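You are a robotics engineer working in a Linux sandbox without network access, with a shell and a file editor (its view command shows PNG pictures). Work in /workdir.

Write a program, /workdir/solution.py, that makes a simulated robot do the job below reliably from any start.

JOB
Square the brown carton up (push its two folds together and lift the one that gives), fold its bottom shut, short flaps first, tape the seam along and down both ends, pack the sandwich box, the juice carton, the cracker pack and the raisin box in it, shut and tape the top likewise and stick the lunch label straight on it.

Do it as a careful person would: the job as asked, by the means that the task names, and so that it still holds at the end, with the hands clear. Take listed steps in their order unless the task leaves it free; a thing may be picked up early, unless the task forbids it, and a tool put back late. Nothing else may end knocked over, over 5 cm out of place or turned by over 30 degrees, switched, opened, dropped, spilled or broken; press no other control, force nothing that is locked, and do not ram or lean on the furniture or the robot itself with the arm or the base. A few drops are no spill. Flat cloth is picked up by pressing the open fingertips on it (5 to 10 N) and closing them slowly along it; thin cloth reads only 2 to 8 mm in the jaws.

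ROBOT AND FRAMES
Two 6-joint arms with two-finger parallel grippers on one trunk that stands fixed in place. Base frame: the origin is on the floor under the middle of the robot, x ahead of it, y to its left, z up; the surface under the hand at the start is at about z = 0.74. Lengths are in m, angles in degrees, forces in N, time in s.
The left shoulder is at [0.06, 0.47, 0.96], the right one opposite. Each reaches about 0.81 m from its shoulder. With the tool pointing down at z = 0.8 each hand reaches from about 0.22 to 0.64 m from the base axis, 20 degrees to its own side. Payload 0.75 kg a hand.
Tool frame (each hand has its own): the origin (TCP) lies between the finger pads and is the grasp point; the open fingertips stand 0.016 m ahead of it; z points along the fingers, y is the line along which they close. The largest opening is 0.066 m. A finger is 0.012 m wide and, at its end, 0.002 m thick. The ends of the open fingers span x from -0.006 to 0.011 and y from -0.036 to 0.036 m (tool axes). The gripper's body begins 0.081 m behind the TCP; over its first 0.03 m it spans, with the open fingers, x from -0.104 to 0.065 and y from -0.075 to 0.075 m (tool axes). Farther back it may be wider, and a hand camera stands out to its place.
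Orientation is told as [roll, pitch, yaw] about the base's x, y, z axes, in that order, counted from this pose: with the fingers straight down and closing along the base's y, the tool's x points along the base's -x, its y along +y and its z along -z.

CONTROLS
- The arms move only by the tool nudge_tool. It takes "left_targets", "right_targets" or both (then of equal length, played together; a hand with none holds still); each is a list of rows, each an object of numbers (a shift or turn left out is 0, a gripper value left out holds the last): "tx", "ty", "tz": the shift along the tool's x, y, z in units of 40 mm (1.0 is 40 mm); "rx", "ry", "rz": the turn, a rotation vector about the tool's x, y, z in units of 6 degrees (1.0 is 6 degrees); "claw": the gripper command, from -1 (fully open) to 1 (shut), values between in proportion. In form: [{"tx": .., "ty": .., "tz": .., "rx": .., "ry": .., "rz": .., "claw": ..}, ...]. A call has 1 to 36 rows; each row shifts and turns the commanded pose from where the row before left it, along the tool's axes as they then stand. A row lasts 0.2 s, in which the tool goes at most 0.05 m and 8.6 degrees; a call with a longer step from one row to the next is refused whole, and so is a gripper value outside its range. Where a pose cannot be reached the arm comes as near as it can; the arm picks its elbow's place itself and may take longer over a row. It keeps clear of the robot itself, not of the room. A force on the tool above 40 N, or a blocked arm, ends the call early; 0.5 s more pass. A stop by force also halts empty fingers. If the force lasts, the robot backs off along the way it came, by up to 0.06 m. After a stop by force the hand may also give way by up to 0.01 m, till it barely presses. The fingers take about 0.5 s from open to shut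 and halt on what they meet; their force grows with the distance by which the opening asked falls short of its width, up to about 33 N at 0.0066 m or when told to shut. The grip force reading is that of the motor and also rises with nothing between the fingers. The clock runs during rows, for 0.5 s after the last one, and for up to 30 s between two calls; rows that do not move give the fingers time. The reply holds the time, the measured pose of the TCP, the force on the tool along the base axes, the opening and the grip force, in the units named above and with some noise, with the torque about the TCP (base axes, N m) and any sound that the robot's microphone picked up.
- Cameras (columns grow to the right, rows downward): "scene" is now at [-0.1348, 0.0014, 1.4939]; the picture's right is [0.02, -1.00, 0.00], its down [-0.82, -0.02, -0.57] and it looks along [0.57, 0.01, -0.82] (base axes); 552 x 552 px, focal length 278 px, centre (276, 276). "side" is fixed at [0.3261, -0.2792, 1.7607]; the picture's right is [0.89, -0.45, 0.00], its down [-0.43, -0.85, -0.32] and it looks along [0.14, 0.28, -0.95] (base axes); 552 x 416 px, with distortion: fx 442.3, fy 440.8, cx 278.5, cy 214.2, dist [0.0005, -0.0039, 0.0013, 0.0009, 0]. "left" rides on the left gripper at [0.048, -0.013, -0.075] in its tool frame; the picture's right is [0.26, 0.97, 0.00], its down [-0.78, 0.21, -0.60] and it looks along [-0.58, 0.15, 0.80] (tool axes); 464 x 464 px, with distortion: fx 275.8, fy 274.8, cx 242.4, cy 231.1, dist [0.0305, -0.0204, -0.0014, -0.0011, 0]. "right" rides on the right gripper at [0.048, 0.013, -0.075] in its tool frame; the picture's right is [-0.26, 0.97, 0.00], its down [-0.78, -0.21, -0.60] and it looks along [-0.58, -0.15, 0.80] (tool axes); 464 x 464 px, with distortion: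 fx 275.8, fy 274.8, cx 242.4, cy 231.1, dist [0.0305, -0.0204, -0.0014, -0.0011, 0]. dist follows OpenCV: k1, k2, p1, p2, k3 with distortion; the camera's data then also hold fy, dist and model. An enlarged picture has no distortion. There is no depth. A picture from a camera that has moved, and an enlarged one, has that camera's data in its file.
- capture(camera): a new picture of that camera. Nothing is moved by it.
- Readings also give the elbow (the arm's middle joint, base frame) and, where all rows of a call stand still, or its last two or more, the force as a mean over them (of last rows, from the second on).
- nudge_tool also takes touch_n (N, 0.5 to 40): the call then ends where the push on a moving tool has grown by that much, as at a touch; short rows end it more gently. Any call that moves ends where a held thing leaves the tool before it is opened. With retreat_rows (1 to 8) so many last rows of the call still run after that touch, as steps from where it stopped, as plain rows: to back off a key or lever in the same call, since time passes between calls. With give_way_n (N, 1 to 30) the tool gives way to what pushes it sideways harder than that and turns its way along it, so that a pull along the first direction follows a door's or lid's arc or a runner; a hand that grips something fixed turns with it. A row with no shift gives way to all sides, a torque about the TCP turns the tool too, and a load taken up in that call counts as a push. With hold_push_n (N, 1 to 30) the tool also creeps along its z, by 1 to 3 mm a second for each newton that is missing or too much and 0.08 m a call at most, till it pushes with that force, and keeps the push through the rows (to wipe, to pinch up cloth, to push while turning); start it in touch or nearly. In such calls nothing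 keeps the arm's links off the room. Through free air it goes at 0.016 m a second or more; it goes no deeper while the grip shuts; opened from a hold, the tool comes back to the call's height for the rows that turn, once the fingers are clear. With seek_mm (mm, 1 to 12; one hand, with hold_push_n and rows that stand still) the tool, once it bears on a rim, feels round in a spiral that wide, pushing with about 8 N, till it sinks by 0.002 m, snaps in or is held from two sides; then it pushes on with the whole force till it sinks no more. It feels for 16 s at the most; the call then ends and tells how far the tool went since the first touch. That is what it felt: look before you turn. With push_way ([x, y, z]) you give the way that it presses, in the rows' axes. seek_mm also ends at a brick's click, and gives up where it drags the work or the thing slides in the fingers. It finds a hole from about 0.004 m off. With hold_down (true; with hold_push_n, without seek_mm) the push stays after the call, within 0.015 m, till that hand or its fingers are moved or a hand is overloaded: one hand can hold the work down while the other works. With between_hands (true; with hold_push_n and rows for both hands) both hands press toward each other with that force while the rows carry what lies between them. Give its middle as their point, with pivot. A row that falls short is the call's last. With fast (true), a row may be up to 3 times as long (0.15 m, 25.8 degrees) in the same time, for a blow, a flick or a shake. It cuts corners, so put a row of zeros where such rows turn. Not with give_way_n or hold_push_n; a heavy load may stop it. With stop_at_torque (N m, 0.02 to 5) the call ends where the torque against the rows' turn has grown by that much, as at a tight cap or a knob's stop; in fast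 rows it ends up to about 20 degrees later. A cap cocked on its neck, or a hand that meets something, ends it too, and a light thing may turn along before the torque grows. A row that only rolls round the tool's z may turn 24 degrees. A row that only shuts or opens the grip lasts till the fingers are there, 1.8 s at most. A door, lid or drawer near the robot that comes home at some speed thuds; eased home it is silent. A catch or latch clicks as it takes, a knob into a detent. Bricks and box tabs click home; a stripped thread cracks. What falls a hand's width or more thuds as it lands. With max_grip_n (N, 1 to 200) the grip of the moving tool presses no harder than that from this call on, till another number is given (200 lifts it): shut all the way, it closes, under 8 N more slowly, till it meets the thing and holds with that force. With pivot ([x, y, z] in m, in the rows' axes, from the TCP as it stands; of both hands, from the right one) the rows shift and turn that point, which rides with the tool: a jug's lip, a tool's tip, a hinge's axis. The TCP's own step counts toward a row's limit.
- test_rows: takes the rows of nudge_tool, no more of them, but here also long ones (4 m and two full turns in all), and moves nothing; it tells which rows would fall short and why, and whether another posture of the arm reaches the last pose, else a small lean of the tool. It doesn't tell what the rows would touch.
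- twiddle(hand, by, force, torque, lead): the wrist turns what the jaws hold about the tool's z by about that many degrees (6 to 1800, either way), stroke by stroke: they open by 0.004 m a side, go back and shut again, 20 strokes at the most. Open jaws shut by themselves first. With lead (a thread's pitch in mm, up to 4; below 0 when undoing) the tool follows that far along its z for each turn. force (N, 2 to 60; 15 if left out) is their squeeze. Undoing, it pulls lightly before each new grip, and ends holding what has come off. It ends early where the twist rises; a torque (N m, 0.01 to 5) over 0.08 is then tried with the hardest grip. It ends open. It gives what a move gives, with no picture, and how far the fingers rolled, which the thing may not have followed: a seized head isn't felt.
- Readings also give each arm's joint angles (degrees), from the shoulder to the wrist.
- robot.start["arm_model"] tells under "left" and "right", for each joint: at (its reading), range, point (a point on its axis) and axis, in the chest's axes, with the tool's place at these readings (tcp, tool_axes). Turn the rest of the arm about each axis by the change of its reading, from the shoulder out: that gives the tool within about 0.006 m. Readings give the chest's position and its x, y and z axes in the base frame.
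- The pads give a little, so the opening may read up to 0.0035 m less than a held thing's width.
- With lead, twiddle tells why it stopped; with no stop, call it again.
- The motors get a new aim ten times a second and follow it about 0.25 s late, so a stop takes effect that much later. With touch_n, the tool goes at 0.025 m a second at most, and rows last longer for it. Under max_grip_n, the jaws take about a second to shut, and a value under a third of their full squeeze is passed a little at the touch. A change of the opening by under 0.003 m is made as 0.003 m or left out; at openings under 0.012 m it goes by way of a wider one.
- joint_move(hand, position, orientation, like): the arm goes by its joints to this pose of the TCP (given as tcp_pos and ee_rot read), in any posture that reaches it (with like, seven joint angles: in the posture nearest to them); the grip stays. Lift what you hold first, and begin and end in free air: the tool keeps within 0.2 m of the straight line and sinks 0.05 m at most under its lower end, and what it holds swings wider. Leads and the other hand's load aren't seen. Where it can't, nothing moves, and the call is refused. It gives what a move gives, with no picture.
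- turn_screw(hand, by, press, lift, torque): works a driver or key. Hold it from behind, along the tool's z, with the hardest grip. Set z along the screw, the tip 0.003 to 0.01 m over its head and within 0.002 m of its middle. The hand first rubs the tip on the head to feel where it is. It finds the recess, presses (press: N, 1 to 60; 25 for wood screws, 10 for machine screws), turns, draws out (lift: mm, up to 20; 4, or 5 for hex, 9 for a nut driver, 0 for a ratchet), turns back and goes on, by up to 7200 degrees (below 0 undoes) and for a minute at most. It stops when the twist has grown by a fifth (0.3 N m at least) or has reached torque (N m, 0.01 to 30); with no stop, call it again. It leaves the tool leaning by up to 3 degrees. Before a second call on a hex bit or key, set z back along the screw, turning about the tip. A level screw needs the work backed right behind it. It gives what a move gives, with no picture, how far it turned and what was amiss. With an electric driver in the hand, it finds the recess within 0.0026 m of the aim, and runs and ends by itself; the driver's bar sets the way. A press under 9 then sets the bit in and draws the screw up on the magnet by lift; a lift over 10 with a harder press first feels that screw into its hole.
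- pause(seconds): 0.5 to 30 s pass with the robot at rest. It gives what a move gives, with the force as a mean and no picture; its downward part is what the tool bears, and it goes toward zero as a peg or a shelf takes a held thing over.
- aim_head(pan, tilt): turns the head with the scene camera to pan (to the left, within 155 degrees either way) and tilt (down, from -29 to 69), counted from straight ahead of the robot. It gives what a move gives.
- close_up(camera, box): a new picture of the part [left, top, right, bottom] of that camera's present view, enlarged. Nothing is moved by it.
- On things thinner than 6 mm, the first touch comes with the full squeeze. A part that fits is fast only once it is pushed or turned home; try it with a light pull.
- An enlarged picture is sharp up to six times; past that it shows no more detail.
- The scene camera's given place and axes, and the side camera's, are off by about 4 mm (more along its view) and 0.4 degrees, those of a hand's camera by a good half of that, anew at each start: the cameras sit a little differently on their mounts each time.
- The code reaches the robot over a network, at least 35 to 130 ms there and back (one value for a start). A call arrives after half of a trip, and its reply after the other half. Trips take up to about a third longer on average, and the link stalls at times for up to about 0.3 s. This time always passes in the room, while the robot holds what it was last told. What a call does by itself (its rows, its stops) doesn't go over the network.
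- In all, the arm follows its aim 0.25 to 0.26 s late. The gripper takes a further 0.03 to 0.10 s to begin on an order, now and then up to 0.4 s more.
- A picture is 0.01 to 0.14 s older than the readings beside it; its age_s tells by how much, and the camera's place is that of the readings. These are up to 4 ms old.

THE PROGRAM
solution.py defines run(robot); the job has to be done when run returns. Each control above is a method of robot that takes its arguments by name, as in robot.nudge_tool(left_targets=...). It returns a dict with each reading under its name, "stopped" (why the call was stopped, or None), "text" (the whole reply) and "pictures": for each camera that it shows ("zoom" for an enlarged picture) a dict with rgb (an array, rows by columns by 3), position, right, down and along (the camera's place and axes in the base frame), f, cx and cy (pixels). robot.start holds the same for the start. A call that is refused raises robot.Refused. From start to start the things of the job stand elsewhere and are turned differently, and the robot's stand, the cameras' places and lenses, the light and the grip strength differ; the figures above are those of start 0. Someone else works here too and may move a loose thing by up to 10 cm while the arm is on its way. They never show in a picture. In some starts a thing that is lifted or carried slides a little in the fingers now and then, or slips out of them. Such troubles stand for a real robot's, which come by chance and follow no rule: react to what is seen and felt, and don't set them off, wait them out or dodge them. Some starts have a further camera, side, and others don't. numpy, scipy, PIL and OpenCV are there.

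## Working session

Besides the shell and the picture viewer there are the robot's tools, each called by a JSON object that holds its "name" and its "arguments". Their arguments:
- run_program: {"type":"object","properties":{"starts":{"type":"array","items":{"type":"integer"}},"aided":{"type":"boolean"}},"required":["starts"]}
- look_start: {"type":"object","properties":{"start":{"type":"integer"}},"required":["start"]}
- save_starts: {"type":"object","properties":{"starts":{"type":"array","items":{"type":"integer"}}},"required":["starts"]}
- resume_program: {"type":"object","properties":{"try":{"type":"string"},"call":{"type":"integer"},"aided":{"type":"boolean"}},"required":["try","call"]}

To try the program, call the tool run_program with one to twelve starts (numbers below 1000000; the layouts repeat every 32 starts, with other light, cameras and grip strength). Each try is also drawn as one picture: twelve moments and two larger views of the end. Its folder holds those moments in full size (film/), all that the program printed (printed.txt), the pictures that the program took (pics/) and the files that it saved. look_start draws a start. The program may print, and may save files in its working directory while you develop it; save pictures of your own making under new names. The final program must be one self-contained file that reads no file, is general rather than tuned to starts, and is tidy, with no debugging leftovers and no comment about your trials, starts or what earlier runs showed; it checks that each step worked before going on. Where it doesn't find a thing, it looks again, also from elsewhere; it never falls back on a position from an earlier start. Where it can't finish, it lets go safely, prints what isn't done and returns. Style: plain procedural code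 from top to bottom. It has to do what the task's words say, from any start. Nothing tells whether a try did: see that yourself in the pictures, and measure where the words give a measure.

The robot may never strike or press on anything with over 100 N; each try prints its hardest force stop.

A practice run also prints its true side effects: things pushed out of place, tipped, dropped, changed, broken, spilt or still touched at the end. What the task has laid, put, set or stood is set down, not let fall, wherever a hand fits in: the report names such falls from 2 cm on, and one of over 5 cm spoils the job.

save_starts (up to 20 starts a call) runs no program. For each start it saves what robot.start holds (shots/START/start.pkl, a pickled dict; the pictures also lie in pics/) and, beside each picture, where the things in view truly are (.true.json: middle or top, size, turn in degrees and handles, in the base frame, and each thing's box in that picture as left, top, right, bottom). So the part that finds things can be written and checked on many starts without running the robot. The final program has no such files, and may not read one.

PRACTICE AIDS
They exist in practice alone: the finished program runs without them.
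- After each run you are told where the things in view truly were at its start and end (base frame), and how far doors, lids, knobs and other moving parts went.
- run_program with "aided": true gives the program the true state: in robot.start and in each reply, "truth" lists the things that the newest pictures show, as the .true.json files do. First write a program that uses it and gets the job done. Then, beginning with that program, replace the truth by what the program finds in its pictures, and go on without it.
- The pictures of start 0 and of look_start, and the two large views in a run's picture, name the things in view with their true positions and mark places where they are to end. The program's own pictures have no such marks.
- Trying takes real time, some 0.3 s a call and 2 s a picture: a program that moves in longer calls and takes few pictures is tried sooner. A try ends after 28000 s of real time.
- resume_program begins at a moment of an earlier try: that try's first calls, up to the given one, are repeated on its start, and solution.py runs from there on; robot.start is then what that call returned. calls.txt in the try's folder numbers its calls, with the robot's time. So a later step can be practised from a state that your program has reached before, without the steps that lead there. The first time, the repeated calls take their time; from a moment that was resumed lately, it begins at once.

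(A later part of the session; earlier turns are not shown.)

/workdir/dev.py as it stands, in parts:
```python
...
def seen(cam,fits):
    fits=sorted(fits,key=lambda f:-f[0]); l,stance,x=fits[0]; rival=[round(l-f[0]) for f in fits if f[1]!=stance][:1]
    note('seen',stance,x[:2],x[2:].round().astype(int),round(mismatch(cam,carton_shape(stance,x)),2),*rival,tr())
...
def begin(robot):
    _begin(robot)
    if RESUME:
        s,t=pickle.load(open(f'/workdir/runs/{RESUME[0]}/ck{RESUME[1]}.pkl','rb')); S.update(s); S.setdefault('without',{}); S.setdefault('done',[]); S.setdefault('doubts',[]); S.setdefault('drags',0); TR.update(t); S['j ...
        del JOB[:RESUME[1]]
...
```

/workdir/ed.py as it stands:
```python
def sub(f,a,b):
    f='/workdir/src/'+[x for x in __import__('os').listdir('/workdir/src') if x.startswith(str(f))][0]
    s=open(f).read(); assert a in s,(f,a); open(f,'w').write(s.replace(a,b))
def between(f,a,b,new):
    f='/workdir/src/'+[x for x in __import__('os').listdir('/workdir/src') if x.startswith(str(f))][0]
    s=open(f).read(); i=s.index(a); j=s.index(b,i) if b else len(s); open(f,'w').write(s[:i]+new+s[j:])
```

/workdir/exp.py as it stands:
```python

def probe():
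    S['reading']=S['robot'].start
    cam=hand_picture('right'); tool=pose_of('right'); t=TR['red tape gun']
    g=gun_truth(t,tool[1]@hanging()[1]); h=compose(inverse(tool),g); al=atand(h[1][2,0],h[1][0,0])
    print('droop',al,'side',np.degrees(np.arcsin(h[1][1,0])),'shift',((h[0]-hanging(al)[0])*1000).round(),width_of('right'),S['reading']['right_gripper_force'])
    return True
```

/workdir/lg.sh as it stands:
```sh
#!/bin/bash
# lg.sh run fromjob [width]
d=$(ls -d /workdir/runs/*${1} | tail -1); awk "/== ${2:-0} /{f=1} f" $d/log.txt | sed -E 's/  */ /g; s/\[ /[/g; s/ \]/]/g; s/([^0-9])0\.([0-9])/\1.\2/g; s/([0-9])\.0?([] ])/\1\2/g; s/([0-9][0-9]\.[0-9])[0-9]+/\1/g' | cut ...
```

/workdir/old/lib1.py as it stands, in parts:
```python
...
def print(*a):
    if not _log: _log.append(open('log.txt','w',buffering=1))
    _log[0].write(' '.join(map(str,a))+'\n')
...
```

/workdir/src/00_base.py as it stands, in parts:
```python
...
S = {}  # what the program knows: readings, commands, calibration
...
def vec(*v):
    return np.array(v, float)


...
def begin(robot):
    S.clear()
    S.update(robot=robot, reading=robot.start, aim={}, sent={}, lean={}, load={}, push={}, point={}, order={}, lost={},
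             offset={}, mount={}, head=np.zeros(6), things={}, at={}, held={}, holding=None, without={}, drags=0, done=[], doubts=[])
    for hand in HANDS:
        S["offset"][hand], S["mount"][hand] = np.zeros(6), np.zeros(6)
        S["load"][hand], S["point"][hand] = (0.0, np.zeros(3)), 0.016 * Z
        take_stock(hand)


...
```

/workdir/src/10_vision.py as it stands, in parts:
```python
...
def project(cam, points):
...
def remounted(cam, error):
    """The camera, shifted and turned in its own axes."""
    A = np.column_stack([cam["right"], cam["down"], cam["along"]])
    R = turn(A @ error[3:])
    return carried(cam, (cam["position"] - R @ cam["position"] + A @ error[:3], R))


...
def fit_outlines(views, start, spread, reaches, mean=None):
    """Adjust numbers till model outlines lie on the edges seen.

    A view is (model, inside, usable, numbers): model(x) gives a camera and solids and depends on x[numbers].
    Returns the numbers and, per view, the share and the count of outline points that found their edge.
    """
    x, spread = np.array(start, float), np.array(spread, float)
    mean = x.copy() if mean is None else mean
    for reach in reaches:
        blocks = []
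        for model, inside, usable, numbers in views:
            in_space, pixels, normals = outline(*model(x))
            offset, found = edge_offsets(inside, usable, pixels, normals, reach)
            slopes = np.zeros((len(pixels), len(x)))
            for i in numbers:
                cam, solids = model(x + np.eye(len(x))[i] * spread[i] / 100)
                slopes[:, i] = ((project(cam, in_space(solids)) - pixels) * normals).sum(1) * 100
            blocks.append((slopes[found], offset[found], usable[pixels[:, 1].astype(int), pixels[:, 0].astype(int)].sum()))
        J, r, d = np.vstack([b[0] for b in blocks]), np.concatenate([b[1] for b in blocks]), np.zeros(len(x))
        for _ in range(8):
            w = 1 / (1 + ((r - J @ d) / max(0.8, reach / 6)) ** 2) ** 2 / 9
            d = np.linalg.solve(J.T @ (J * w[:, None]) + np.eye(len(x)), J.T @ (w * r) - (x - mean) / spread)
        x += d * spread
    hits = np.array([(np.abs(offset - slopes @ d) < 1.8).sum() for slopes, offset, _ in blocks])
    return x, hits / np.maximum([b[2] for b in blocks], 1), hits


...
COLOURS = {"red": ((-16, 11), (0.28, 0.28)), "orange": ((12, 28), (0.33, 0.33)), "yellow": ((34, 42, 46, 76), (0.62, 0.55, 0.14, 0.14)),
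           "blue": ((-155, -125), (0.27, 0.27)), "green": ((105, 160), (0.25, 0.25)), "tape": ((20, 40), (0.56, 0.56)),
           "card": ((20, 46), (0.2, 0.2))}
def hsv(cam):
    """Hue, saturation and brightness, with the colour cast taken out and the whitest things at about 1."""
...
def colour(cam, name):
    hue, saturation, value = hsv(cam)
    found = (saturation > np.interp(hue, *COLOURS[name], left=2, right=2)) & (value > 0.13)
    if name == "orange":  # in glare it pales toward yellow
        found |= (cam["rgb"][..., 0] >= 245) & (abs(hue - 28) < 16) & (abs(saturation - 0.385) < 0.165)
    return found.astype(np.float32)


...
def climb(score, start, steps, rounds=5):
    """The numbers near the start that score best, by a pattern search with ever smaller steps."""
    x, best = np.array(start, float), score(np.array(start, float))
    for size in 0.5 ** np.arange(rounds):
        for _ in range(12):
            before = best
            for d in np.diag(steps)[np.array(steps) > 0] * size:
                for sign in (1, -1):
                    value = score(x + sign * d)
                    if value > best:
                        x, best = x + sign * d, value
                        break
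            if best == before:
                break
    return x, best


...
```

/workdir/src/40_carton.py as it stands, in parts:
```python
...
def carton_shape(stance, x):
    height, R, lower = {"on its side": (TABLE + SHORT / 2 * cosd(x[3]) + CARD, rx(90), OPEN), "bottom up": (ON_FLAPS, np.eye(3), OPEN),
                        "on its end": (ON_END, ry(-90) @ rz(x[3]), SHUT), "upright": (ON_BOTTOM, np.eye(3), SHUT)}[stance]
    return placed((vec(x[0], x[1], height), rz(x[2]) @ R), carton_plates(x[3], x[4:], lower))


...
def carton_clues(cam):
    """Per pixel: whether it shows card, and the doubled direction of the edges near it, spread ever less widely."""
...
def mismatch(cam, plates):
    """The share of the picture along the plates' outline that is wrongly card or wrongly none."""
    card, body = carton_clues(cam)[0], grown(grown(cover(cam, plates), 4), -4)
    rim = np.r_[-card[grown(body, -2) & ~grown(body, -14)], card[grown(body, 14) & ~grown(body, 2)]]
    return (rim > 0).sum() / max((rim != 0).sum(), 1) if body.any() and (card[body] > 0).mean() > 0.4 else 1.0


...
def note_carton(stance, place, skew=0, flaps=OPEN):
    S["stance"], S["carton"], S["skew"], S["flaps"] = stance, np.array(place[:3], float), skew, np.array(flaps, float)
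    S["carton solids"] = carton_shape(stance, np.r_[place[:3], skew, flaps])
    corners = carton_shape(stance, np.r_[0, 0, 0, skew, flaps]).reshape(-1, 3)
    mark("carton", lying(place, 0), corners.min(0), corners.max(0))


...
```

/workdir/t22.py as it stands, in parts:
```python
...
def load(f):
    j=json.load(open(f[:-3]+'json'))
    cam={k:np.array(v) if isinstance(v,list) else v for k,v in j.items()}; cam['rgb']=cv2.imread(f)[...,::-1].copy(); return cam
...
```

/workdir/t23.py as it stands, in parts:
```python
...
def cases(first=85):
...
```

```bash
cd /workdir && ./lg.sh 106_start106 1 170 | head -60; cat src/40_carton.py
```

```text
[55] == 1 square_up t=101 cpu=6
[56] seen on its side [.523 -.121] [-73 89 0 0 0 0] .000 | m[.52 -.127 .746] y-73 t0 
[59] room .122
[59] here [.522 -.12 -72.9 .02] 1795.7
[59] place [.472 -.085 -90 .12] .230
[59] place [.004 .011] 1.520
[59] hold left (-.02, np.float64(-75.0), 24) 1
[60] hold right (-.02, np.float64(50.0), 12) 0
[63] confirm [2 0 0] 405
[64] l p[.461 .006 .765] d[-.6 2.3 .4] a.2 F[-4.6 6.6 13.2] w.066 q[49 52 68 5 36 -19]
[64] r p[.528 -.218 .77] d[-.4 -2.8 1.4] a.4 F[-4.3 -2.8 14.2] w.0656 q[26 44 80 8 48 -46]
[66] lag [-0 0] [-1 3]
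[67] lag [-1 0] [3 -3]
[71] seen on its side [.479 -.089] [-88 90 0 0 0 0] .030 | m[.475 -.096 .746] y-88 t0 
[74] room .122
[74] here [.477 -.088 -88.5 .12] .226
[74] place [.467 -.085 -90 .12] .230
[78] confirm [-1 -1 0] 401
[82] table 1.500 [-11.1 10.8 11.7]
[86] table 2.400 [-6.1 -3.8 14.7]
[88] l p[.471 .099 .76] d[1 2 1.6] a.4 F[-8.2 6.6 2.2] w.0 q[40 44 85 16 31 25]
[88] r p[.483 -.246 .78] d[2.2 -1.1 1.7] a.3 F[-6.1 -3.8 3.4] w.066 q[20 33 104 36 33 -9]
[103] seen on its side [.473 -.055] [-92 88 0 0 0 0] .020 | m[.473 -.061 .746] y-92 t0 
[106] room .122
[106] here [.475 -.055 -91.6 .12] 149.2
[106] place [.467 -.085 -90 .12] .230
[106] place [0 -.022] 2.460
[106] hold left (-.02, np.float64(-50.0), 12) 2
[107] hold right (-.02, np.float64(50.0), 12) 0
[110] confirm [2 0 0] 111
[111] l p[.456 .081 .766] d[-.7 3 .1] a.3 F[-.3 2.6 11.3] w.066 q[45 47 75 1 45 -13]
[111] r p[.449 -.151 .769] d[-1 -3.7 .6] a.4 F[-6.3 -4.9 15] w.066 q[39 38 92 0 39 -10]
[113] lag [-0 -2] [-1 1]
[114] lag [-0 -2] [-0 1]
[118] seen on its side [.466 -.084] [-90 88 0 0 0 0] .060 | m[.465 -.09 .746] y-90 t0 
[121] room .122
[121] here [.467 -.083 -90.1 .12] .274
[121] place [.467 -.085 -90 .12] .230
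[125] confirm [-1 -1 0] 408
[129] table 1.600 [-2.7 2.4 6.2]
[133] table 2.200 [-6.4 -4.1 14.6]
[135] l p[.465 .104 .76] d[.5 1.6 .5] a.1 F[-8.2 6.8 2.7] w.0 q[39 44 87 17 31 22]
[135] r p[.468 -.241 .779] d[1.6 -1.4 1] a.2 F[-5.3 -2.4 3.5] w.066 q[22 31 108 37 31 -9]
[150] seen on its side [.461 -.134] [-90 -1 0 0 0 0] .130 | m[.461 -.14 .819] y-89 t0 rw=90
[151] seen on its side [.461 -.134] [-90 -1 0 0 0 0] .130 | m[.461 -.14 .819] y-89 t0 rw=90
[152] seen on its side [.461 -.134] [-90 -1 0 0 0 0] .130 | m[.461 -.14 .819] y-89 t0 rw=90
[152] TROUBLE the carton is not to be seen on its side
[161] seen on its side [.461 -.134] [-90 -1 0 0 0 0] .130 | m[.461 -.14 .819] y-89 t0 rw=90
[162] seen on its side [.461 -.134] [-90 -1 0 0 0 0] .130 | m[.461 -.14 .819] y-89 t0 rw=90
[163] seen on its side [.461 -.134] [-90 -1 0 0 0 0] .130 | m[.461 -.14 .819] y-89 t0 rw=90
[163] TROUBLE the carton is not to be seen on its side
[172] seen on its side [.461 -.134] [-90 -1 0 0 0 0] .130 | m[.461 -.14 .819] y-89 t0 rw=90
[173] seen on its side [.461 -.134] [-90 -1 0 0 0 0] .130 | m[.461 -.14 .819] y-89 t0 rw=90
[174] seen on its side [.461 -.134] [-90 -1 0 0 0 0] .130 | m[.461 -.14 .819] y-89 t0 rw=90
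[174] TROUBLE the carton is not to be seen on its side
[183] seen on its side [.461 -.134] [-90 -1 0 0 0 0] .130 | m[.461 -.14 .819] y-89 t0 rw=90
[184] seen on its side [.461 -.134] [-90 -1 0 0 0 0] .130 | m[.461 -.14 .819] y-89 t0 rw=90
[185] seen on its side [.461 -.134] [-90 -1 0 0 0 0] .130 | m[.461 -.14 .819] y-89 t0 rw=90
[185] TROUBLE the carton is not to be seen on its side
[201] == end t=353 cpu=32


# -------------------------------------------------------- seeing the carton
# Its axes: the origin in the middle of the walls, x along the seam, z toward the end that is being worked on.
# Its numbers: place and yaw, the skew of its short walls, the angles of the two short and the two long flaps at that end.

ON_FLAPS, ON_BOTTOM, ON_SIDE, ON_END = TABLE + vec(0.126, 0.052, 0.079, 0.109)  # heights of the origin
END, FLANK, LID = 0.109, 0.079, 0.053  # from the origin to a short wall, a long wall and the shut flaps
SHORT_RIM, LONG_RIM = 0.0465, 0.0505  # from the origin to the flaps' hinges
OPEN, SHUT = (0, 0, 0, 0), (90, 90, 90, 90)
HIDDEN = 0.232  # up to here the robot itself hides the table from its head
TOWARD_ROBOT = (np.zeros(3), ry(-90))
EDGES = np.array([(0, 4), (1, 5), (2, 6), (3, 7), (0, 1), (2, 3), (4, 5), (6, 7)])  # the long edges of a plate


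def carton_plates(skew, upper, lower):
    """The walls and the flaps in the carton's axes; long flaps that are folded press the short ones down."""
    upper = np.r_[np.maximum(upper[:2], np.interp(max(upper[2:]), (15, 30, 90), (-90, 80, 90))), upper[2:]]
    slant, plates = vec(sind(skew), cosd(skew), 0), []
    for k, s in enumerate((-1, 1, -1, 1)):
        along, length, rim, middle = (slant, SHORT, SHORT_RIM, s * LONG / 2 * X) if k < 2 else (-X, LONG, LONG_RIM, s * SHORT / 2 * slant)
        out = s * vec(along[1], -along[0], 0)
        hinge = middle + CARD / 2 * out
        plates.append((hinge, length * along, CARD * out, 2 * rim * Z))
        for up, angle in ((Z, upper[k]), (-Z, lower[k])):
            way, face = cosd(angle) * up - sind(angle) * out, sind(angle) * up + cosd(angle) * out
            plates.append((hinge + rim * up + FLAP / 2 * way, (length - 0.006) * along, CARD * face, FLAP * way))
    plates = np.array(plates)
    return plates[:, :1] + (CORNERS - 0.5) @ plates[:, 1:]


def carton_shape(stance, x):
    height, R, lower = {"on its side": (TABLE + SHORT / 2 * cosd(x[3]) + CARD, rx(90), OPEN), "bottom up": (ON_FLAPS, np.eye(3), OPEN),
                        "on its end": (ON_END, ry(-90) @ rz(x[3]), SHUT), "upright": (ON_BOTTOM, np.eye(3), SHUT)}[stance]
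    return placed((vec(x[0], x[1], height), rz(x[2]) @ R), carton_plates(x[3], x[4:], lower))


def edge_points(plates):
    a, b = plates[:, EDGES[:, 0], None], plates[:, EDGES[:, 1], None]
    return a + (b - a) * np.linspace(0.05, 0.95, 10)[:, None]


def in_sight(cam, plates):
    """Which points on the plates' edges neither a plate nor the robot hides."""
    points, middles = edge_points(plates), plates.mean(1)[:, None]
    to_cube = np.linalg.inv(plates[:, [4, 2, 1]] - plates[:, :1])
    start = (points.reshape(-1, 3) - middles) @ to_cube
    way = (cam["position"] - middles) @ to_cube - start + 1e-9
    half = np.sign(way) * (0.498, 0.45, 0.498)
    hidden = np.maximum(((-half - start) / way).max(2), 0) < ((half - start) / way).min(2)
    return ~hidden.any(0).reshape(points.shape[:3]) & (on_level(cam, project(cam, points), TABLE)[..., 0] > HIDDEN)


def carton_clues(cam):
    """Per pixel: whether it shows card, and the doubled direction of the edges near it, spread ever less widely."""
    if "clues" not in cam:
        card = colour(cam, "card")
        places = on_level(cam, np.dstack(np.indices(card.shape)[::-1]), TABLE)
        survey_cam, others = S["brown things"]
        own = 1 - cv2.remap(others, project(survey_cam, places).astype(np.float32), None, cv2.INTER_LINEAR)
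        light = np.sqrt(cv2.GaussianBlur(cam["rgb"].astype(np.float32).mean(2), (0, 0), 0.8) + 10)
        gx, gy = (cv2.Sobel(light, -1, *order) * 100 for order in ((1, 0), (0, 1)))
        lines = (cv2.Canny(gx.astype(np.int16), gy.astype(np.int16), 80, 130, L2gradient=True) > 0) * np.exp(2j * np.arctan2(gy, gx))
        fields = [2.5 * s * cv2.GaussianBlur(np.dstack([lines.real, lines.imag]).astype(np.float32), (0, 0), s) for s in (5, 2.5, 1)]
        arms = cover(cam, np.concatenate([placed(pose, block(0 * X, 2 * half)) for h in HANDS for pose, half in arm_boxes(h)]))
        glare = grown(grown(card * own > 0.5, 45), -45) & (min(S["flaps"]) > 75)  # tape and label on a shut carton
        cam["clues"] = card * own - (1 - card) * (hsv(cam)[2] > 0.3) * (places[..., 0] > HIDDEN) * ~grown(arms, 6) * ~glare, fields
    return cam["clues"]


def likeness(cam, plates, sharpness=2, shown=None):
    """How well the plates cover the card in the picture and lie on its edges, in pixels."""
    card, fields = carton_clues(cam)
    pixels = project(cam, edge_points(plates)).astype(np.float32) - 0.5
    along = (pixels[:, :, 1:2] - pixels[:, :, :1]) @ (1, 1j) + 1e-9
    found = cv2.remap(fields[sharpness], pixels.reshape(-1, 10, 2), None, cv2.INTER_LINEAR).reshape(pixels.shape) @ (1, -1j)
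    match = np.clip(-(found * (along / np.abs(along)) ** 2).real, 0, 1)
    return under(cam, card, plates)[0] + 2 * (np.abs(along) * (match - 0.4))[in_sight(cam, plates) if shown is None else shown].sum()


def mismatch(cam, plates):
    """The share of the picture along the plates' outline that is wrongly card or wrongly none."""
    card, body = carton_clues(cam)[0], grown(grown(cover(cam, plates), 4), -4)
    rim = np.r_[-card[grown(body, -2) & ~grown(body, -14)], card[grown(body, 14) & ~grown(body, 2)]]
    return (rim > 0).sum() / max((rim != 0).sum(), 1) if body.any() and (card[body] > 0).mean() > 0.4 else 1.0


def fit_carton(cam, stance, start, free=True):
    """The numbers near the start that suit the picture best; unless `free`, only place and yaw change."""
    steps = np.r_[0.008, 0.008, 4, (6, 0, 0, 0, 0) if stance == "on its side" else (2, 6, 6, 6, 6)] * np.maximum(np.arange(8) < 3, free)
    x = climb(lambda x: under(cam, carton_clues(cam)[0], carton_shape(stance, x))[0], start, np.r_[0.012, 0.012, 6, [0] * 5], 2)[0]
    trust = np.r_[0, 0, 0, 1, np.where(start[4:] > 80, 10, 1)]  # shut flaps tend to stay so
    for sharpness in range(3):
        def score(x, shown=None):
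            overbent = np.maximum(np.r_[-4 - x[3], x[4:] - 92], 0).sum()
            return likeness(cam, carton_shape(stance, x), sharpness, shown) - trust @ np.abs(x - start) - 120 * overbent

        for flaps in ((4, 5), (6, 7), 4, 5, 6, 7) if steps[4] and sharpness < 2 else ():
            x = max([x] + [np.where(np.isin(range(8), flaps), angle, x) for angle in range(0, 91, 9)], key=score)
        shown = in_sight(cam, carton_shape(stance, x))
        x = climb(lambda x: score(x, shown), x, steps / 2 ** sharpness, 2)[0]
    return x


def note_carton(stance, place, skew=0, flaps=OPEN):
    S["stance"], S["carton"], S["skew"], S["flaps"] = stance, np.array(place[:3], float), skew, np.array(flaps, float)
    S["carton solids"] = carton_shape(stance, np.r_[place[:3], skew, flaps])
    corners = carton_shape(stance, np.r_[0, 0, 0, skew, flaps]).reshape(-1, 3)
    mark("carton", lying(place, 0), corners.min(0), corners.max(0))


def carton_picture():
    return head_picture(vec(*S["carton"][:2], TABLE + 0.08), 0.29)


def see_carton(*stances):
    """Find in which of these stances the carton is, and where."""
    park(*HANDS)
    for far in (0, 0.07, 0.14):
        cam, fits = carton_picture(), []
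        for stance in stances:
            forms = [(skew, *OPEN) for skew in (88, 45, 0)] if stance == "on its side" else [(0, *S["flaps"] * (stance == S["stance"]))]
            starts = [np.r_[S["carton"] + (a, b, yaw), form] for form in forms for a in {-far, 0, far} for b in {-far, 0, far}
                      for yaw in (range(-75, 91, 15) if far else [0])]
            starts.sort(key=lambda x: under(cam, carton_clues(cam)[0], carton_shape(stance, x))[0])
            for x in (fit_carton(cam, stance, start) for start in starts[-4:]):
                fits.append((likeness(cam, carton_shape(stance, x)), stance, x))
        _, stance, x = max(fits, key=lambda fit: fit[0])
        seen(cam, fits)
        if mismatch(cam, carton_shape(stance, x)) < (0.12 if far else 0.07):
            note_carton(stance, x, x[3], x[4:])
            return stance
    raise Trouble("the carton is not to be seen " + " or ".join(stances))


def standing(place=None):
    return lying(S["carton"] if place is None else place, ON_BOTTOM if S["stance"] == "upright" else ON_FLAPS)


def see_standing(stance, facing):
    """The pose of the standing carton, its x about the given way."""
    see_carton(stance)
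    if abs(wrap(S["carton"][2] - facing)) > 90:
        note_carton(stance, S["carton"] + (0, 0, 180), S["skew"], S["flaps"][[1, 0, 3, 2]])
    S["carton"][2] = facing + wrap(S["carton"][2] - facing)
    return standing()


def confirm_carton():
    """With the hands all but on the carton, see that it is still where it was."""
    cam, before = carton_picture(), np.r_[S["carton"], S["skew"], S["flaps"]]
    now = fit_carton(cam, S["stance"], before, free=False)
    gain = likeness(cam, carton_shape(S["stance"], now)) - likeness(cam, carton_shape(S["stance"], before))
    note("confirm", ((now - before)[:3] * (1000, 1000, 1)).round(), round(gain))
    if norm((now - before)[:3] * (1, 1, 0.002)) > 0.009 and gain > 1000:
        S["carton"] = now[:3]
        raise Trouble("the carton has been moved")


# ------------------------------------------------- choosing where to work

def best_place(cost, wish, steps):
    """The numbers near those wished for at which the cost is least."""
    def score(x):
        return -cost(x) - 0.02 * np.sum(((x - wish) / np.maximum(steps, 1e-9)) ** 2)

    x, value = climb(score, wish, steps, 3)
    if value < -2:
        others = [wish + 3 * (vec(*k) - 1) * steps for k in np.ndindex(*[3] * len(wish))]
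        x, value = max((x, value), best_of(score, others, steps, 2), key=lambda found: found[1])
    note("place", x, round(cost(x), 2))
    return x


def bowed_way(start, goal, cost):
    """Places from the start to the goal, on a way that bows out to where they cost least."""
    def way(bulge):
        return [start + (goal - start) * t + np.r_[bulge, 0] * sind(180 * t) for t in np.linspace(0, 1, 9)]

    return way(best_place(lambda bulge: sum(cost(x) for x in way(bulge)[1:-1]) + 2000 * bulge @ bulge, vec(0, 0), (0.015, 0.015)))


def cramped(x, support):
    """A penalty for a standing carton that is near other things, or whose middle is not so far in from the table's edge."""
    ground = footprint(x, (END, FLANK))
    return 4 * crowding(ground) + 4 * lack(gap_to(ground, BODY), 0.01) + 20 * lack(x[0] - S["edge"], support)


def strains(ways):
    return sum(strain(hand, way) for hand, way in ways.items())
```

```bash
cd /workdir && cat > t26.py <<'E'
exec(open('t23.py').read().split("if __name__")[0])
run=sys.argv[1]; ck=pickle.load(open(f'runs/{run}/ck{sys.argv[2]}.pkl','rb'))[0]; S.update(ck)
rec,pics,cal=pickle.load(open(f'runs/{run}/rec.pkl','rb')); fs=sorted(f for f in glob.glob(f'runs/{run}/pics/*.png') if '/000_' not in f)[-len(pics):]
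F=dict(zip(pics,fs))
def cam_of(n): return remounted(dict(pics[n][0],rgb=cv2.imread(F[n])[...,::-1].copy()),S['head'])
E
cat > t27.py <<'E'
exec(open('t26.py').read())
cam=cam_of(150); x=vec(.461,-.134,-90,-1,0,0,0,0); P=carton_shape('on its side',x); c=carton_clues(cam)[0]; print(mismatch(cam,P))
im=cam['rgb'][...,::-1].copy(); m=np.dstack([(c*120+128).clip(0,255)]*3).astype(np.uint8)
for s in project(cam,P): cv2.polylines(m,[cv2.convexHull(s.astype(np.int32))],1,(0,0,255),1)
sc,o=S['brown things']; b=sc['rgb'][...,::-1].copy(); b[o>0]=b[o>0]//2+np.uint8([0,0,120])
cv2.imwrite('v/a.png',np.hstack([cv2.resize(i,(500,500)) for i in (im,m,b)]))
E
python3 t27.py 106_start106 1
```

```text
0.13400888696217622
```

View /workdir/v/a.png

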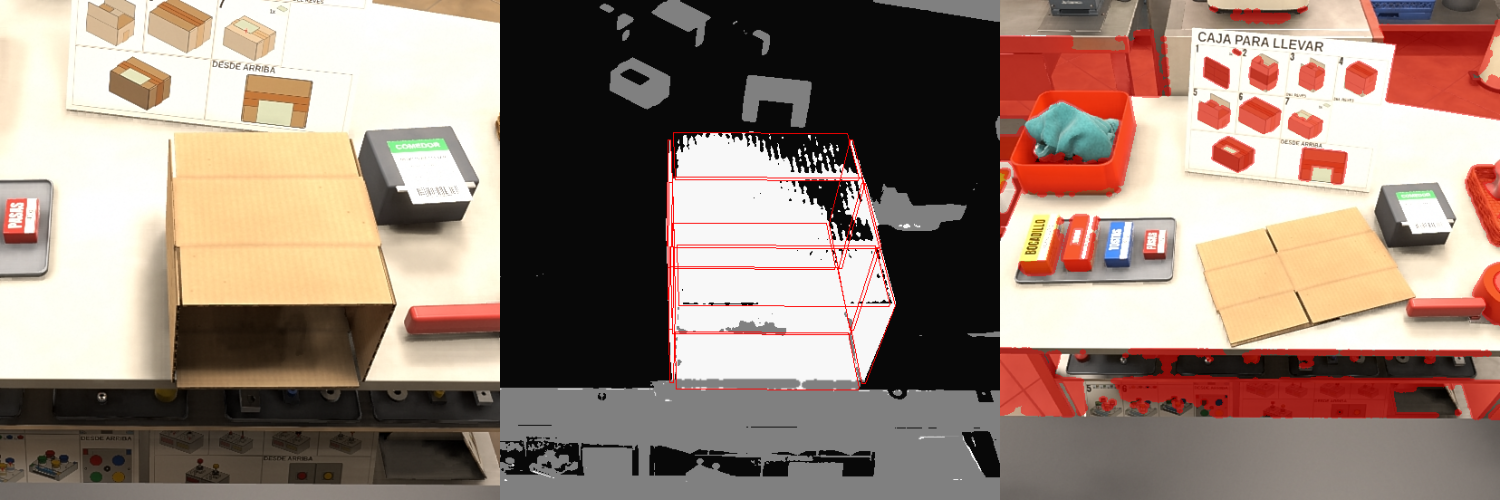

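```bash
cd /workdir && cat > t27.py <<'E'
exec(open('t26.py').read())
cam=cam_of(150); k=cam['rgb'].shape[0]/500
for box in ((310,140,345,175),(330,190,360,230),(200,200,260,240),(380,250,440,290),(100,300,150,350)):
    l,t,r,b=(np.array(box)*k).astype(int); h,s,v=[a[t:b,l:r].ravel() for a in hsv(cam)]
    print('h',np.percentile(h,(2,50,98)),'s',np.percentile(s,(2,50,98)),np.median(cam['rgb'][t:b,l:r].reshape(-1,3),0))
E
python3 t27.py 106_start106 1; grep -n '"card"' src/*.py | cut -c1-150; grep -h "seen" runs/10[0136]_*/log.txt | sed -E 's/.*\] ([0-9.]+) .*\|.*/\1/' | awk '{print int($1*100+0.5)}' | sort -n | uniq -c | tr '\n' ';'
```

```text
h [41.111 47.062 51.034] s [0.224 0.243 0.267] [255. 226. 160.]
h [42.753 47.055 51.776] s [0.222 0.243 0.267] [255. 226. 160.]
h [36.524 38.981 42.778] s [0.272 0.295 0.31 ] [255. 214. 149.]
h [-178.761   24.258  177.385] s [0.008 0.032 0.303] [243. 221. 190.]
h [-175.573 -146.979  139.981] s [0.006 0.09  0.141] [255. 254. 232.]
src/10_vision.py:221:           "card": ((20, 46), (0.2, 0.2))}
src/30_things.py:146:    others = grown(grown(colour(cam, "card") > 0, -1), 3) & ~grown(cover(cam, flat_solids(*S["carton"])), 8)
src/40_carton.py:57:        card = colour(cam, "card")
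    298 0;    347 1;    128 2;     19 3;      6 4;      4 5;      8 6;     12 13;
```

```bash
cd /workdir && cat > _e.py <<'E'
from ed import *
sub('10','''           "card": ((20, 46), (0.2, 0.2))}
''','''           "card": ((20, 46), (0.2, 0.2))}
GLARING = {"orange": (44, 0.22, 0.55), "card": (62, 0.18, 0.45)}  # where red is blown out: the highest hue, the range of saturations
''')
sub('10','''    if name == "orange":  # in glare it pales toward yellow
        found |= (cam["rgb"][..., 0] >= 245) & (abs(hue - 28) < 16) & (abs(saturation - 0.385) < 0.165)
''','''    if name in GLARING:
        highest, palest, fullest = GLARING[name]
        found |= (cam["rgb"][..., 0] >= 245) & (hue > COLOURS[name][0][0]) & (hue < highest) & (saturation > palest) & (saturation < fullest)
''')
sub('40','''        if mismatch(cam, carton_shape(stance, x)) < (0.12 if far else 0.07):
            note_carton(stance, x, x[3], x[4:])
            return stance
    raise''','''        if mismatch(cam, carton_shape(stance, x)) < (0.12 + 0.04 * min(S["misses"], 2) if far else 0.07):
            note_carton(stance, x, x[3], x[4:])
            return stance
    S["misses"] += 1
    raise''')
sub('00','drags=0, done','drags=0, misses=0, done')
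sub('80','for _ in range(8):','for _ in range(12):')
E
python3 _e.py; sed -i "s/S.setdefault('drags',0);/S.setdefault('drags',0); S.setdefault('misses',0);/" dev.py
cat > t27.py <<'E'
exec(open('t26.py').read())
cam=cam_of(150); x=vec(.461,-.134,-90,-1,0,0,0,0); P=carton_shape('on its side',x); print(mismatch(cam,P))
import os
N=0;big=[]
for f,c,T,mk,meta in cases(95):
    if c!='zoom' or hash(f)%6: continue
    cam=mk(); a=colour(cam,'card'); G=GLARING.pop('card'); b=colour(cam,'card'); GLARING['card']=G; d=(a-b).mean(); N+=1
    if d>0.002: big.append((d,f,cam['rgb'],a-b))
big.sort(key=lambda x:-x[0]); print(N,len(big)); ims=[];seen=set()
for d,f,rgb,m in big:
    k=f.split('/')[1]
    if sum(k==s for s,_ in seen)>=2: continue
    seen.add((k,f)); im=rgb[...,::-1].copy(); im[m>0]=(255,0,0); ims.append(cv2.resize(im,(260,260))); print(f[5:],round(d,3),end='; ')
    if len(ims)==12: break
ims+=[ims[0]*0]*(-len(ims)%6); cv2.imwrite('v/a.png',np.vstack([np.hstack(ims[i:i+6]) for i in range(0,len(ims),6)]))
E
python3 t27.py 106_start106 1; cat src/20_flat.py
```

```text
0.017286225208626858
541 36
106_start106/pics/191_zoom.png 0.022; 106_start106/pics/179_zoom.png 0.022; 097_start74/pics/342_zoom.png 0.008; 097_start79/pics/299_zoom.png 0.007; 106_start77/pics/570_zoom.png 0.007; 101_start97/pics/321_zoom.png 0.006; 097_start79/pics/285_zoom.png 0.006; 101_start97/pics/065_zoom.png 0.005; 100_start97/pics/065_zoom.png 0.005; 103_start64/pics/067_zoom.png 0.004; 106_start77/pics/514_zoom.png 0.004; 103_start64/pics/066_zoom.png 0.004; 

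# ------------------------------------------- the flat carton and calibration

LONG, SHORT, HIGH, FLAP, CARD = 0.21, 0.15, 0.101, 0.0755, 0.004
TIP = HIGH / 2 + FLAP
FLAT = (0.18, TIP)  # half the sides of the flat carton


def flat_solids(x, y, yaw):
    """The walls and flaps of the flat carton; yaw runs from its left fold to its right one."""
    short, long, left, solids = SHORT * vec(cosd(2), 0, sind(2)), LONG * X, vec(-0.18, 0, CARD), []
    for start, along, half in ((-0.18 * X, long, TIP), (0.03 * X, short, TIP - CARD), (left, short, TIP - CARD), (left + short, long, TIP)):
        solids.append(slab(start - HIGH / 2 * Y, along, HIGH * Y, CARD * Z))
        solids.append(slab(start + 0.003 * unit(along) - half * Y, along - 0.006 * unit(along), 2 * half * Y, CARD * Z))
    return np.array(solids) @ rz(yaw).T + vec(x, y, TABLE)


def rough_flat_carton(cam):
    """The flat carton as the largest even brown rectangle on the table."""
    plan, places = plan_view(cam, vec(0.42, -0.03), (0.32, 0.42), TABLE + 0.01, 0.003)
    warm, red, light = shades(plan)
    bright = light > 0.75 * np.percentile(light, 90)
    table = np.percentile(warm[bright], 25)
    best = None
    for step_up in (0.04, 0.07, 0.1):
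        brown = (warm > table + step_up) & (red < 0.72 * warm + 0.02) & (light > 0.5 * np.percentile(light, 90))
        brown = grown(grown(grown(brown, 2), -14), 12)
        for blob in blobs(brown, 3000)[:2]:
            middle, a, b, angle = bounding_box(places[blob])
            miss = abs(a - 0.357) + abs(b - 0.252)
            if best is None or miss < best[0]:
                best = miss, vec(middle[0], middle[1], wrap(angle + 90, 180) - 90)
    return best[1] if best and best[0] < 0.14 else None


def find_flat_carton():
    for _ in range(3):
        raw = raw_head_picture(vec(0.42, -0.03, TABLE), 0.36)
        cam = remounted(raw, S["head"])
        guess = rough_flat_carton(cam)
        if guess is not None:
            view = (lambda x: (cam, flat_solids(*x)), *card_colour(cam, flat_solids(*guess)), range(3))
            x, agreement, _ = fit_outlines([view], guess, (0.03, 0.03, 10), (30, 20, 10, 5, 3))
            if agreement[0] > 0.3:
                return x, raw
        park(*HANDS)
    raise Trouble("the flat carton is not to be seen")


def calibration_postures(hand, middle):
    """Well-spread postures of the wrist from which the hand's camera has the whole carton in view."""
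    s = SIDE[hand]
    sight = vec(-0.44, -0.19 * s, 0.88)
    options = []
    for azimuth in range(-180, 180, 30):
        for tilt in (15, 35, 50):
            way = heading(bearing(hand, middle) + azimuth, tilt)
            for roll in range(0, 360, 45):
                R = axes(way, x=Z + 0.01 * X) @ rz(roll) @ axes(sight, x=X).T
                pose = (middle - 0.4 * way - R @ LENS, R)
                if 0.2 < pose[0][0] < 0.5 and pose[0][2] > 0.92 and s * pose[0][1] < 0.1 and R[2, 2] < 0.1:
                    options += [q for q in postures(hand, pose, 8) if abs(q[3]) < 100 and abs(q[4]) > 20 and q[2] > 40]
    wishes = ((0, 80, 0), (70, 60, 90), (-20, 60, 140), (-70, 50, -30), (0, 45, -120), (40, -45, 60))
    return [min(options, key=lambda q: norm((q[3:] - wish) * (1, 1.3, 0.6))) for wish in wishes]


def calibrate():
    """Find the offsets of the joints and of the cameras by looking at the flat carton with all of them."""
    park(*HANDS)
    aim_head(0, 50)
    flat, raw = find_flat_carton()
    shots = {}
    for hand in HANDS + HANDS:
        if hand in shots:
            continue
        pictures = []
        for q in calibration_postures(hand, vec(flat[0], flat[1], TABLE)):
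            travel(hand, q)
            pictures.append(raw_hand_picture(hand))
        park(hand)
        before, (flat, raw) = flat, find_flat_carton()
        if norm((flat - before) * (1, 1, 0.003)) < 0.004:
            shots[hand] = (flat, raw, pictures)
    if len(shots) < 2:
        raise Trouble("the carton does not lie still")
    solve_calibration(shots)


def solve_calibration(shots):
    spread = np.r_[[0.004] * 3, [0.4] * 3, np.tile(np.r_[0.02, 0.02, 3, 1, 0.5, 0.5, 3, 1.5, 3, [0.0023] * 3, [0.25] * 3], 2)]
    start, views = np.zeros(36), []
    for k, (hand, (flat, raw, pictures)) in zip((6, 21), shots.items()):
        start[k:k + 3] = flat
        solids = flat_solids(*flat)
        views.append((lambda x, k=k, raw=raw: (remounted(raw, x[:6]), flat_solids(*x[k:k + 3])),
                      *card_colour(raw, solids), [*range(6), *range(k, k + 3)]))
        for p in pictures:
            views.append((lambda x, k=k, p=p: (hand_camera(p, x[k + 3:k + 9], x[k + 9:k + 15]), flat_solids(*x[k:k + 3])),
                          *card_colour(p, solids), range(k, k + 15)))
    x, agreement, _ = fit_outlines(views, start, spread, (40, 30, 18, 10, 5, 3, 3))
    if np.median(agreement) < 0.5:
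        raise Trouble("the cameras do not agree about the carton")
    S["head"] = x[:6]
    for k, hand in zip((6, 21), shots):
        S["offset"][hand], S["mount"][hand] = x[k + 3:k + 9], x[k + 9:k + 15]
        S["aim"][hand] = S["aim"][hand] + S["offset"][hand]
    note_carton("on its side", x[21:24], 88)
    note("calibrated", np.median(agreement))
```

View /workdir/v/a.png

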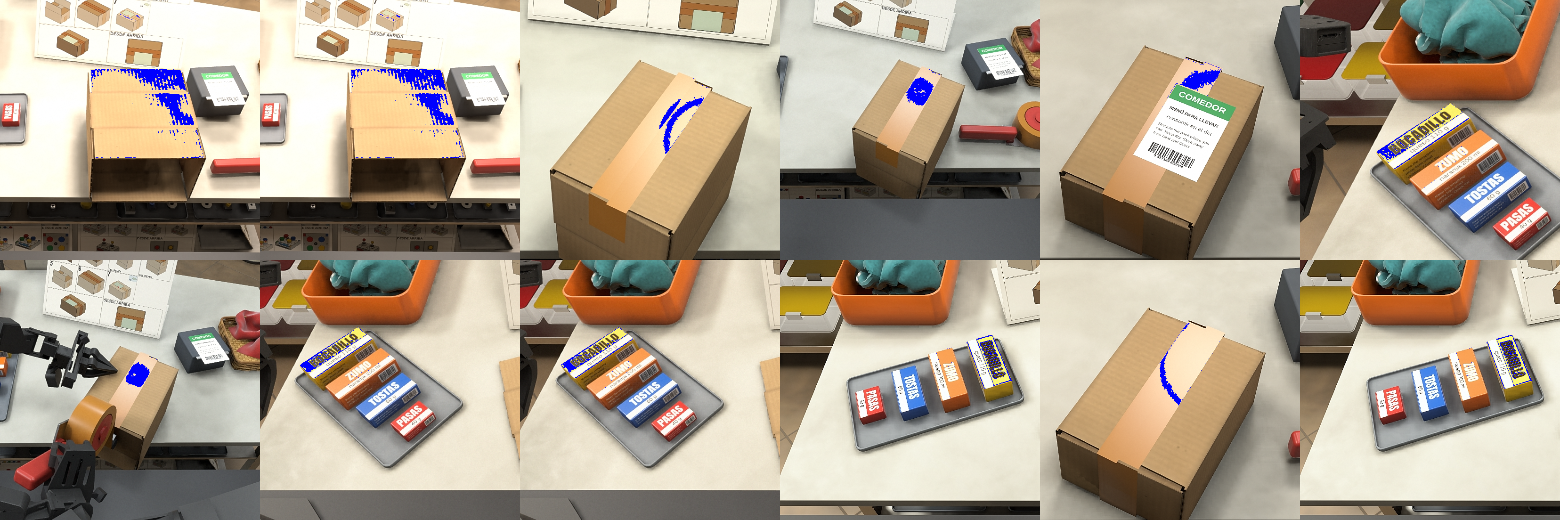

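```bash
cd /workdir && ls && cat mk.sh && wc -l src/* && cat fin.py
```

```text
__pycache__
_a.txt
_b.txt
_e.py
_t.py
ck
dev.py
dr.sh
dry.py
drylib.py
ed.py
exp.py
fin.py
lay.py
lg.sh
mk.sh
mont.py
nv.py
off.py
old
pics
pk.py
probe.py
raw.py
runs
sh.py
shots
sm.sh
solution.py
src
start0
t1.py
t10.py
t11.py
t12.py
t13.py
t14.py
t15.py
t2.py
t20.py
t21.py
t22.py
t23.py
t24.py
t25.py
t26.py
t27.py
t3.py
t4.py
t5.py
t6.py
t7.py
t8.py
t9.py
tp.py
v
vs.py
zz.sh
#!/bin/bash
# mk.sh 'python settings' [exp.py] : dev build
cd /workdir; cat src/[0-8]*.py dev.py $2 > solution.py; echo "$1" >> solution.py; python3 -m py_compile solution.py && echo built
   533 src/00_base.py
   318 src/10_vision.py
   109 src/20_flat.py
   155 src/30_things.py
   191 src/40_carton.py
   284 src/45_square.py
   132 src/50_shut.py
   274 src/55_tape.py
   212 src/60_pack.py
    84 src/80_run.py
  2292 total
import glob,re,ast
src=''.join(open(f).read() for f in sorted(glob.glob('/workdir/src/[0-8]*.py')))
out=''.join(l for l in src.splitlines(True) if not re.match(r'\s*(note|watch|wg|st|seen|sway)\(',l))
open('/workdir/solution.py','w').write(out)
tree=ast.parse(out); names=[n.id for n in ast.walk(tree) if isinstance(n,ast.Name) and isinstance(n.ctx,ast.Load)]
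import builtins
top={n.name for n in tree.body if isinstance(n,(ast.FunctionDef,ast.ClassDef))}|{t.id for n in tree.body if isinstance(n,ast.Assign) for t in ast.walk(n) if isinstance(t,ast.Name) and isinstance(t.ctx,ast.Store)}
print('unused top:',[t for t in top if t not in names])
for f in tree.body:
    if isinstance(f,ast.FunctionDef):
        st={n.id for n in ast.walk(f) if isinstance(n,ast.Name) and isinstance(n.ctx,ast.Store)}|{a.arg for n in ast.walk(f) if isinstance(n,ast.arguments) for a in n.args+[x for x in (n.vararg,n.kwarg) if x]}|{n.name for n in ast.walk(f) if isinstance(n,(ast.FunctionDef,ast.ExceptHandler)) and n is not f}
        ld={n.id for n in ast.walk(f) if isinstance(n,ast.Name) and isinstance(n.ctx,ast.Load)}
        if st-ld-{'_',None}: print('unused in',f.name,st-ld-{'_',None})
        u=ld-st-top-set(dir(builtins))-{'np','cv2','suppress','Rotation','map_coordinates'}
        if u: print('undefined in',f.name,u)

print(len(out.splitlines()),'lines; long:',[i+1 for i,l in enumerate(out.splitlines()) if len(l)>150])
```

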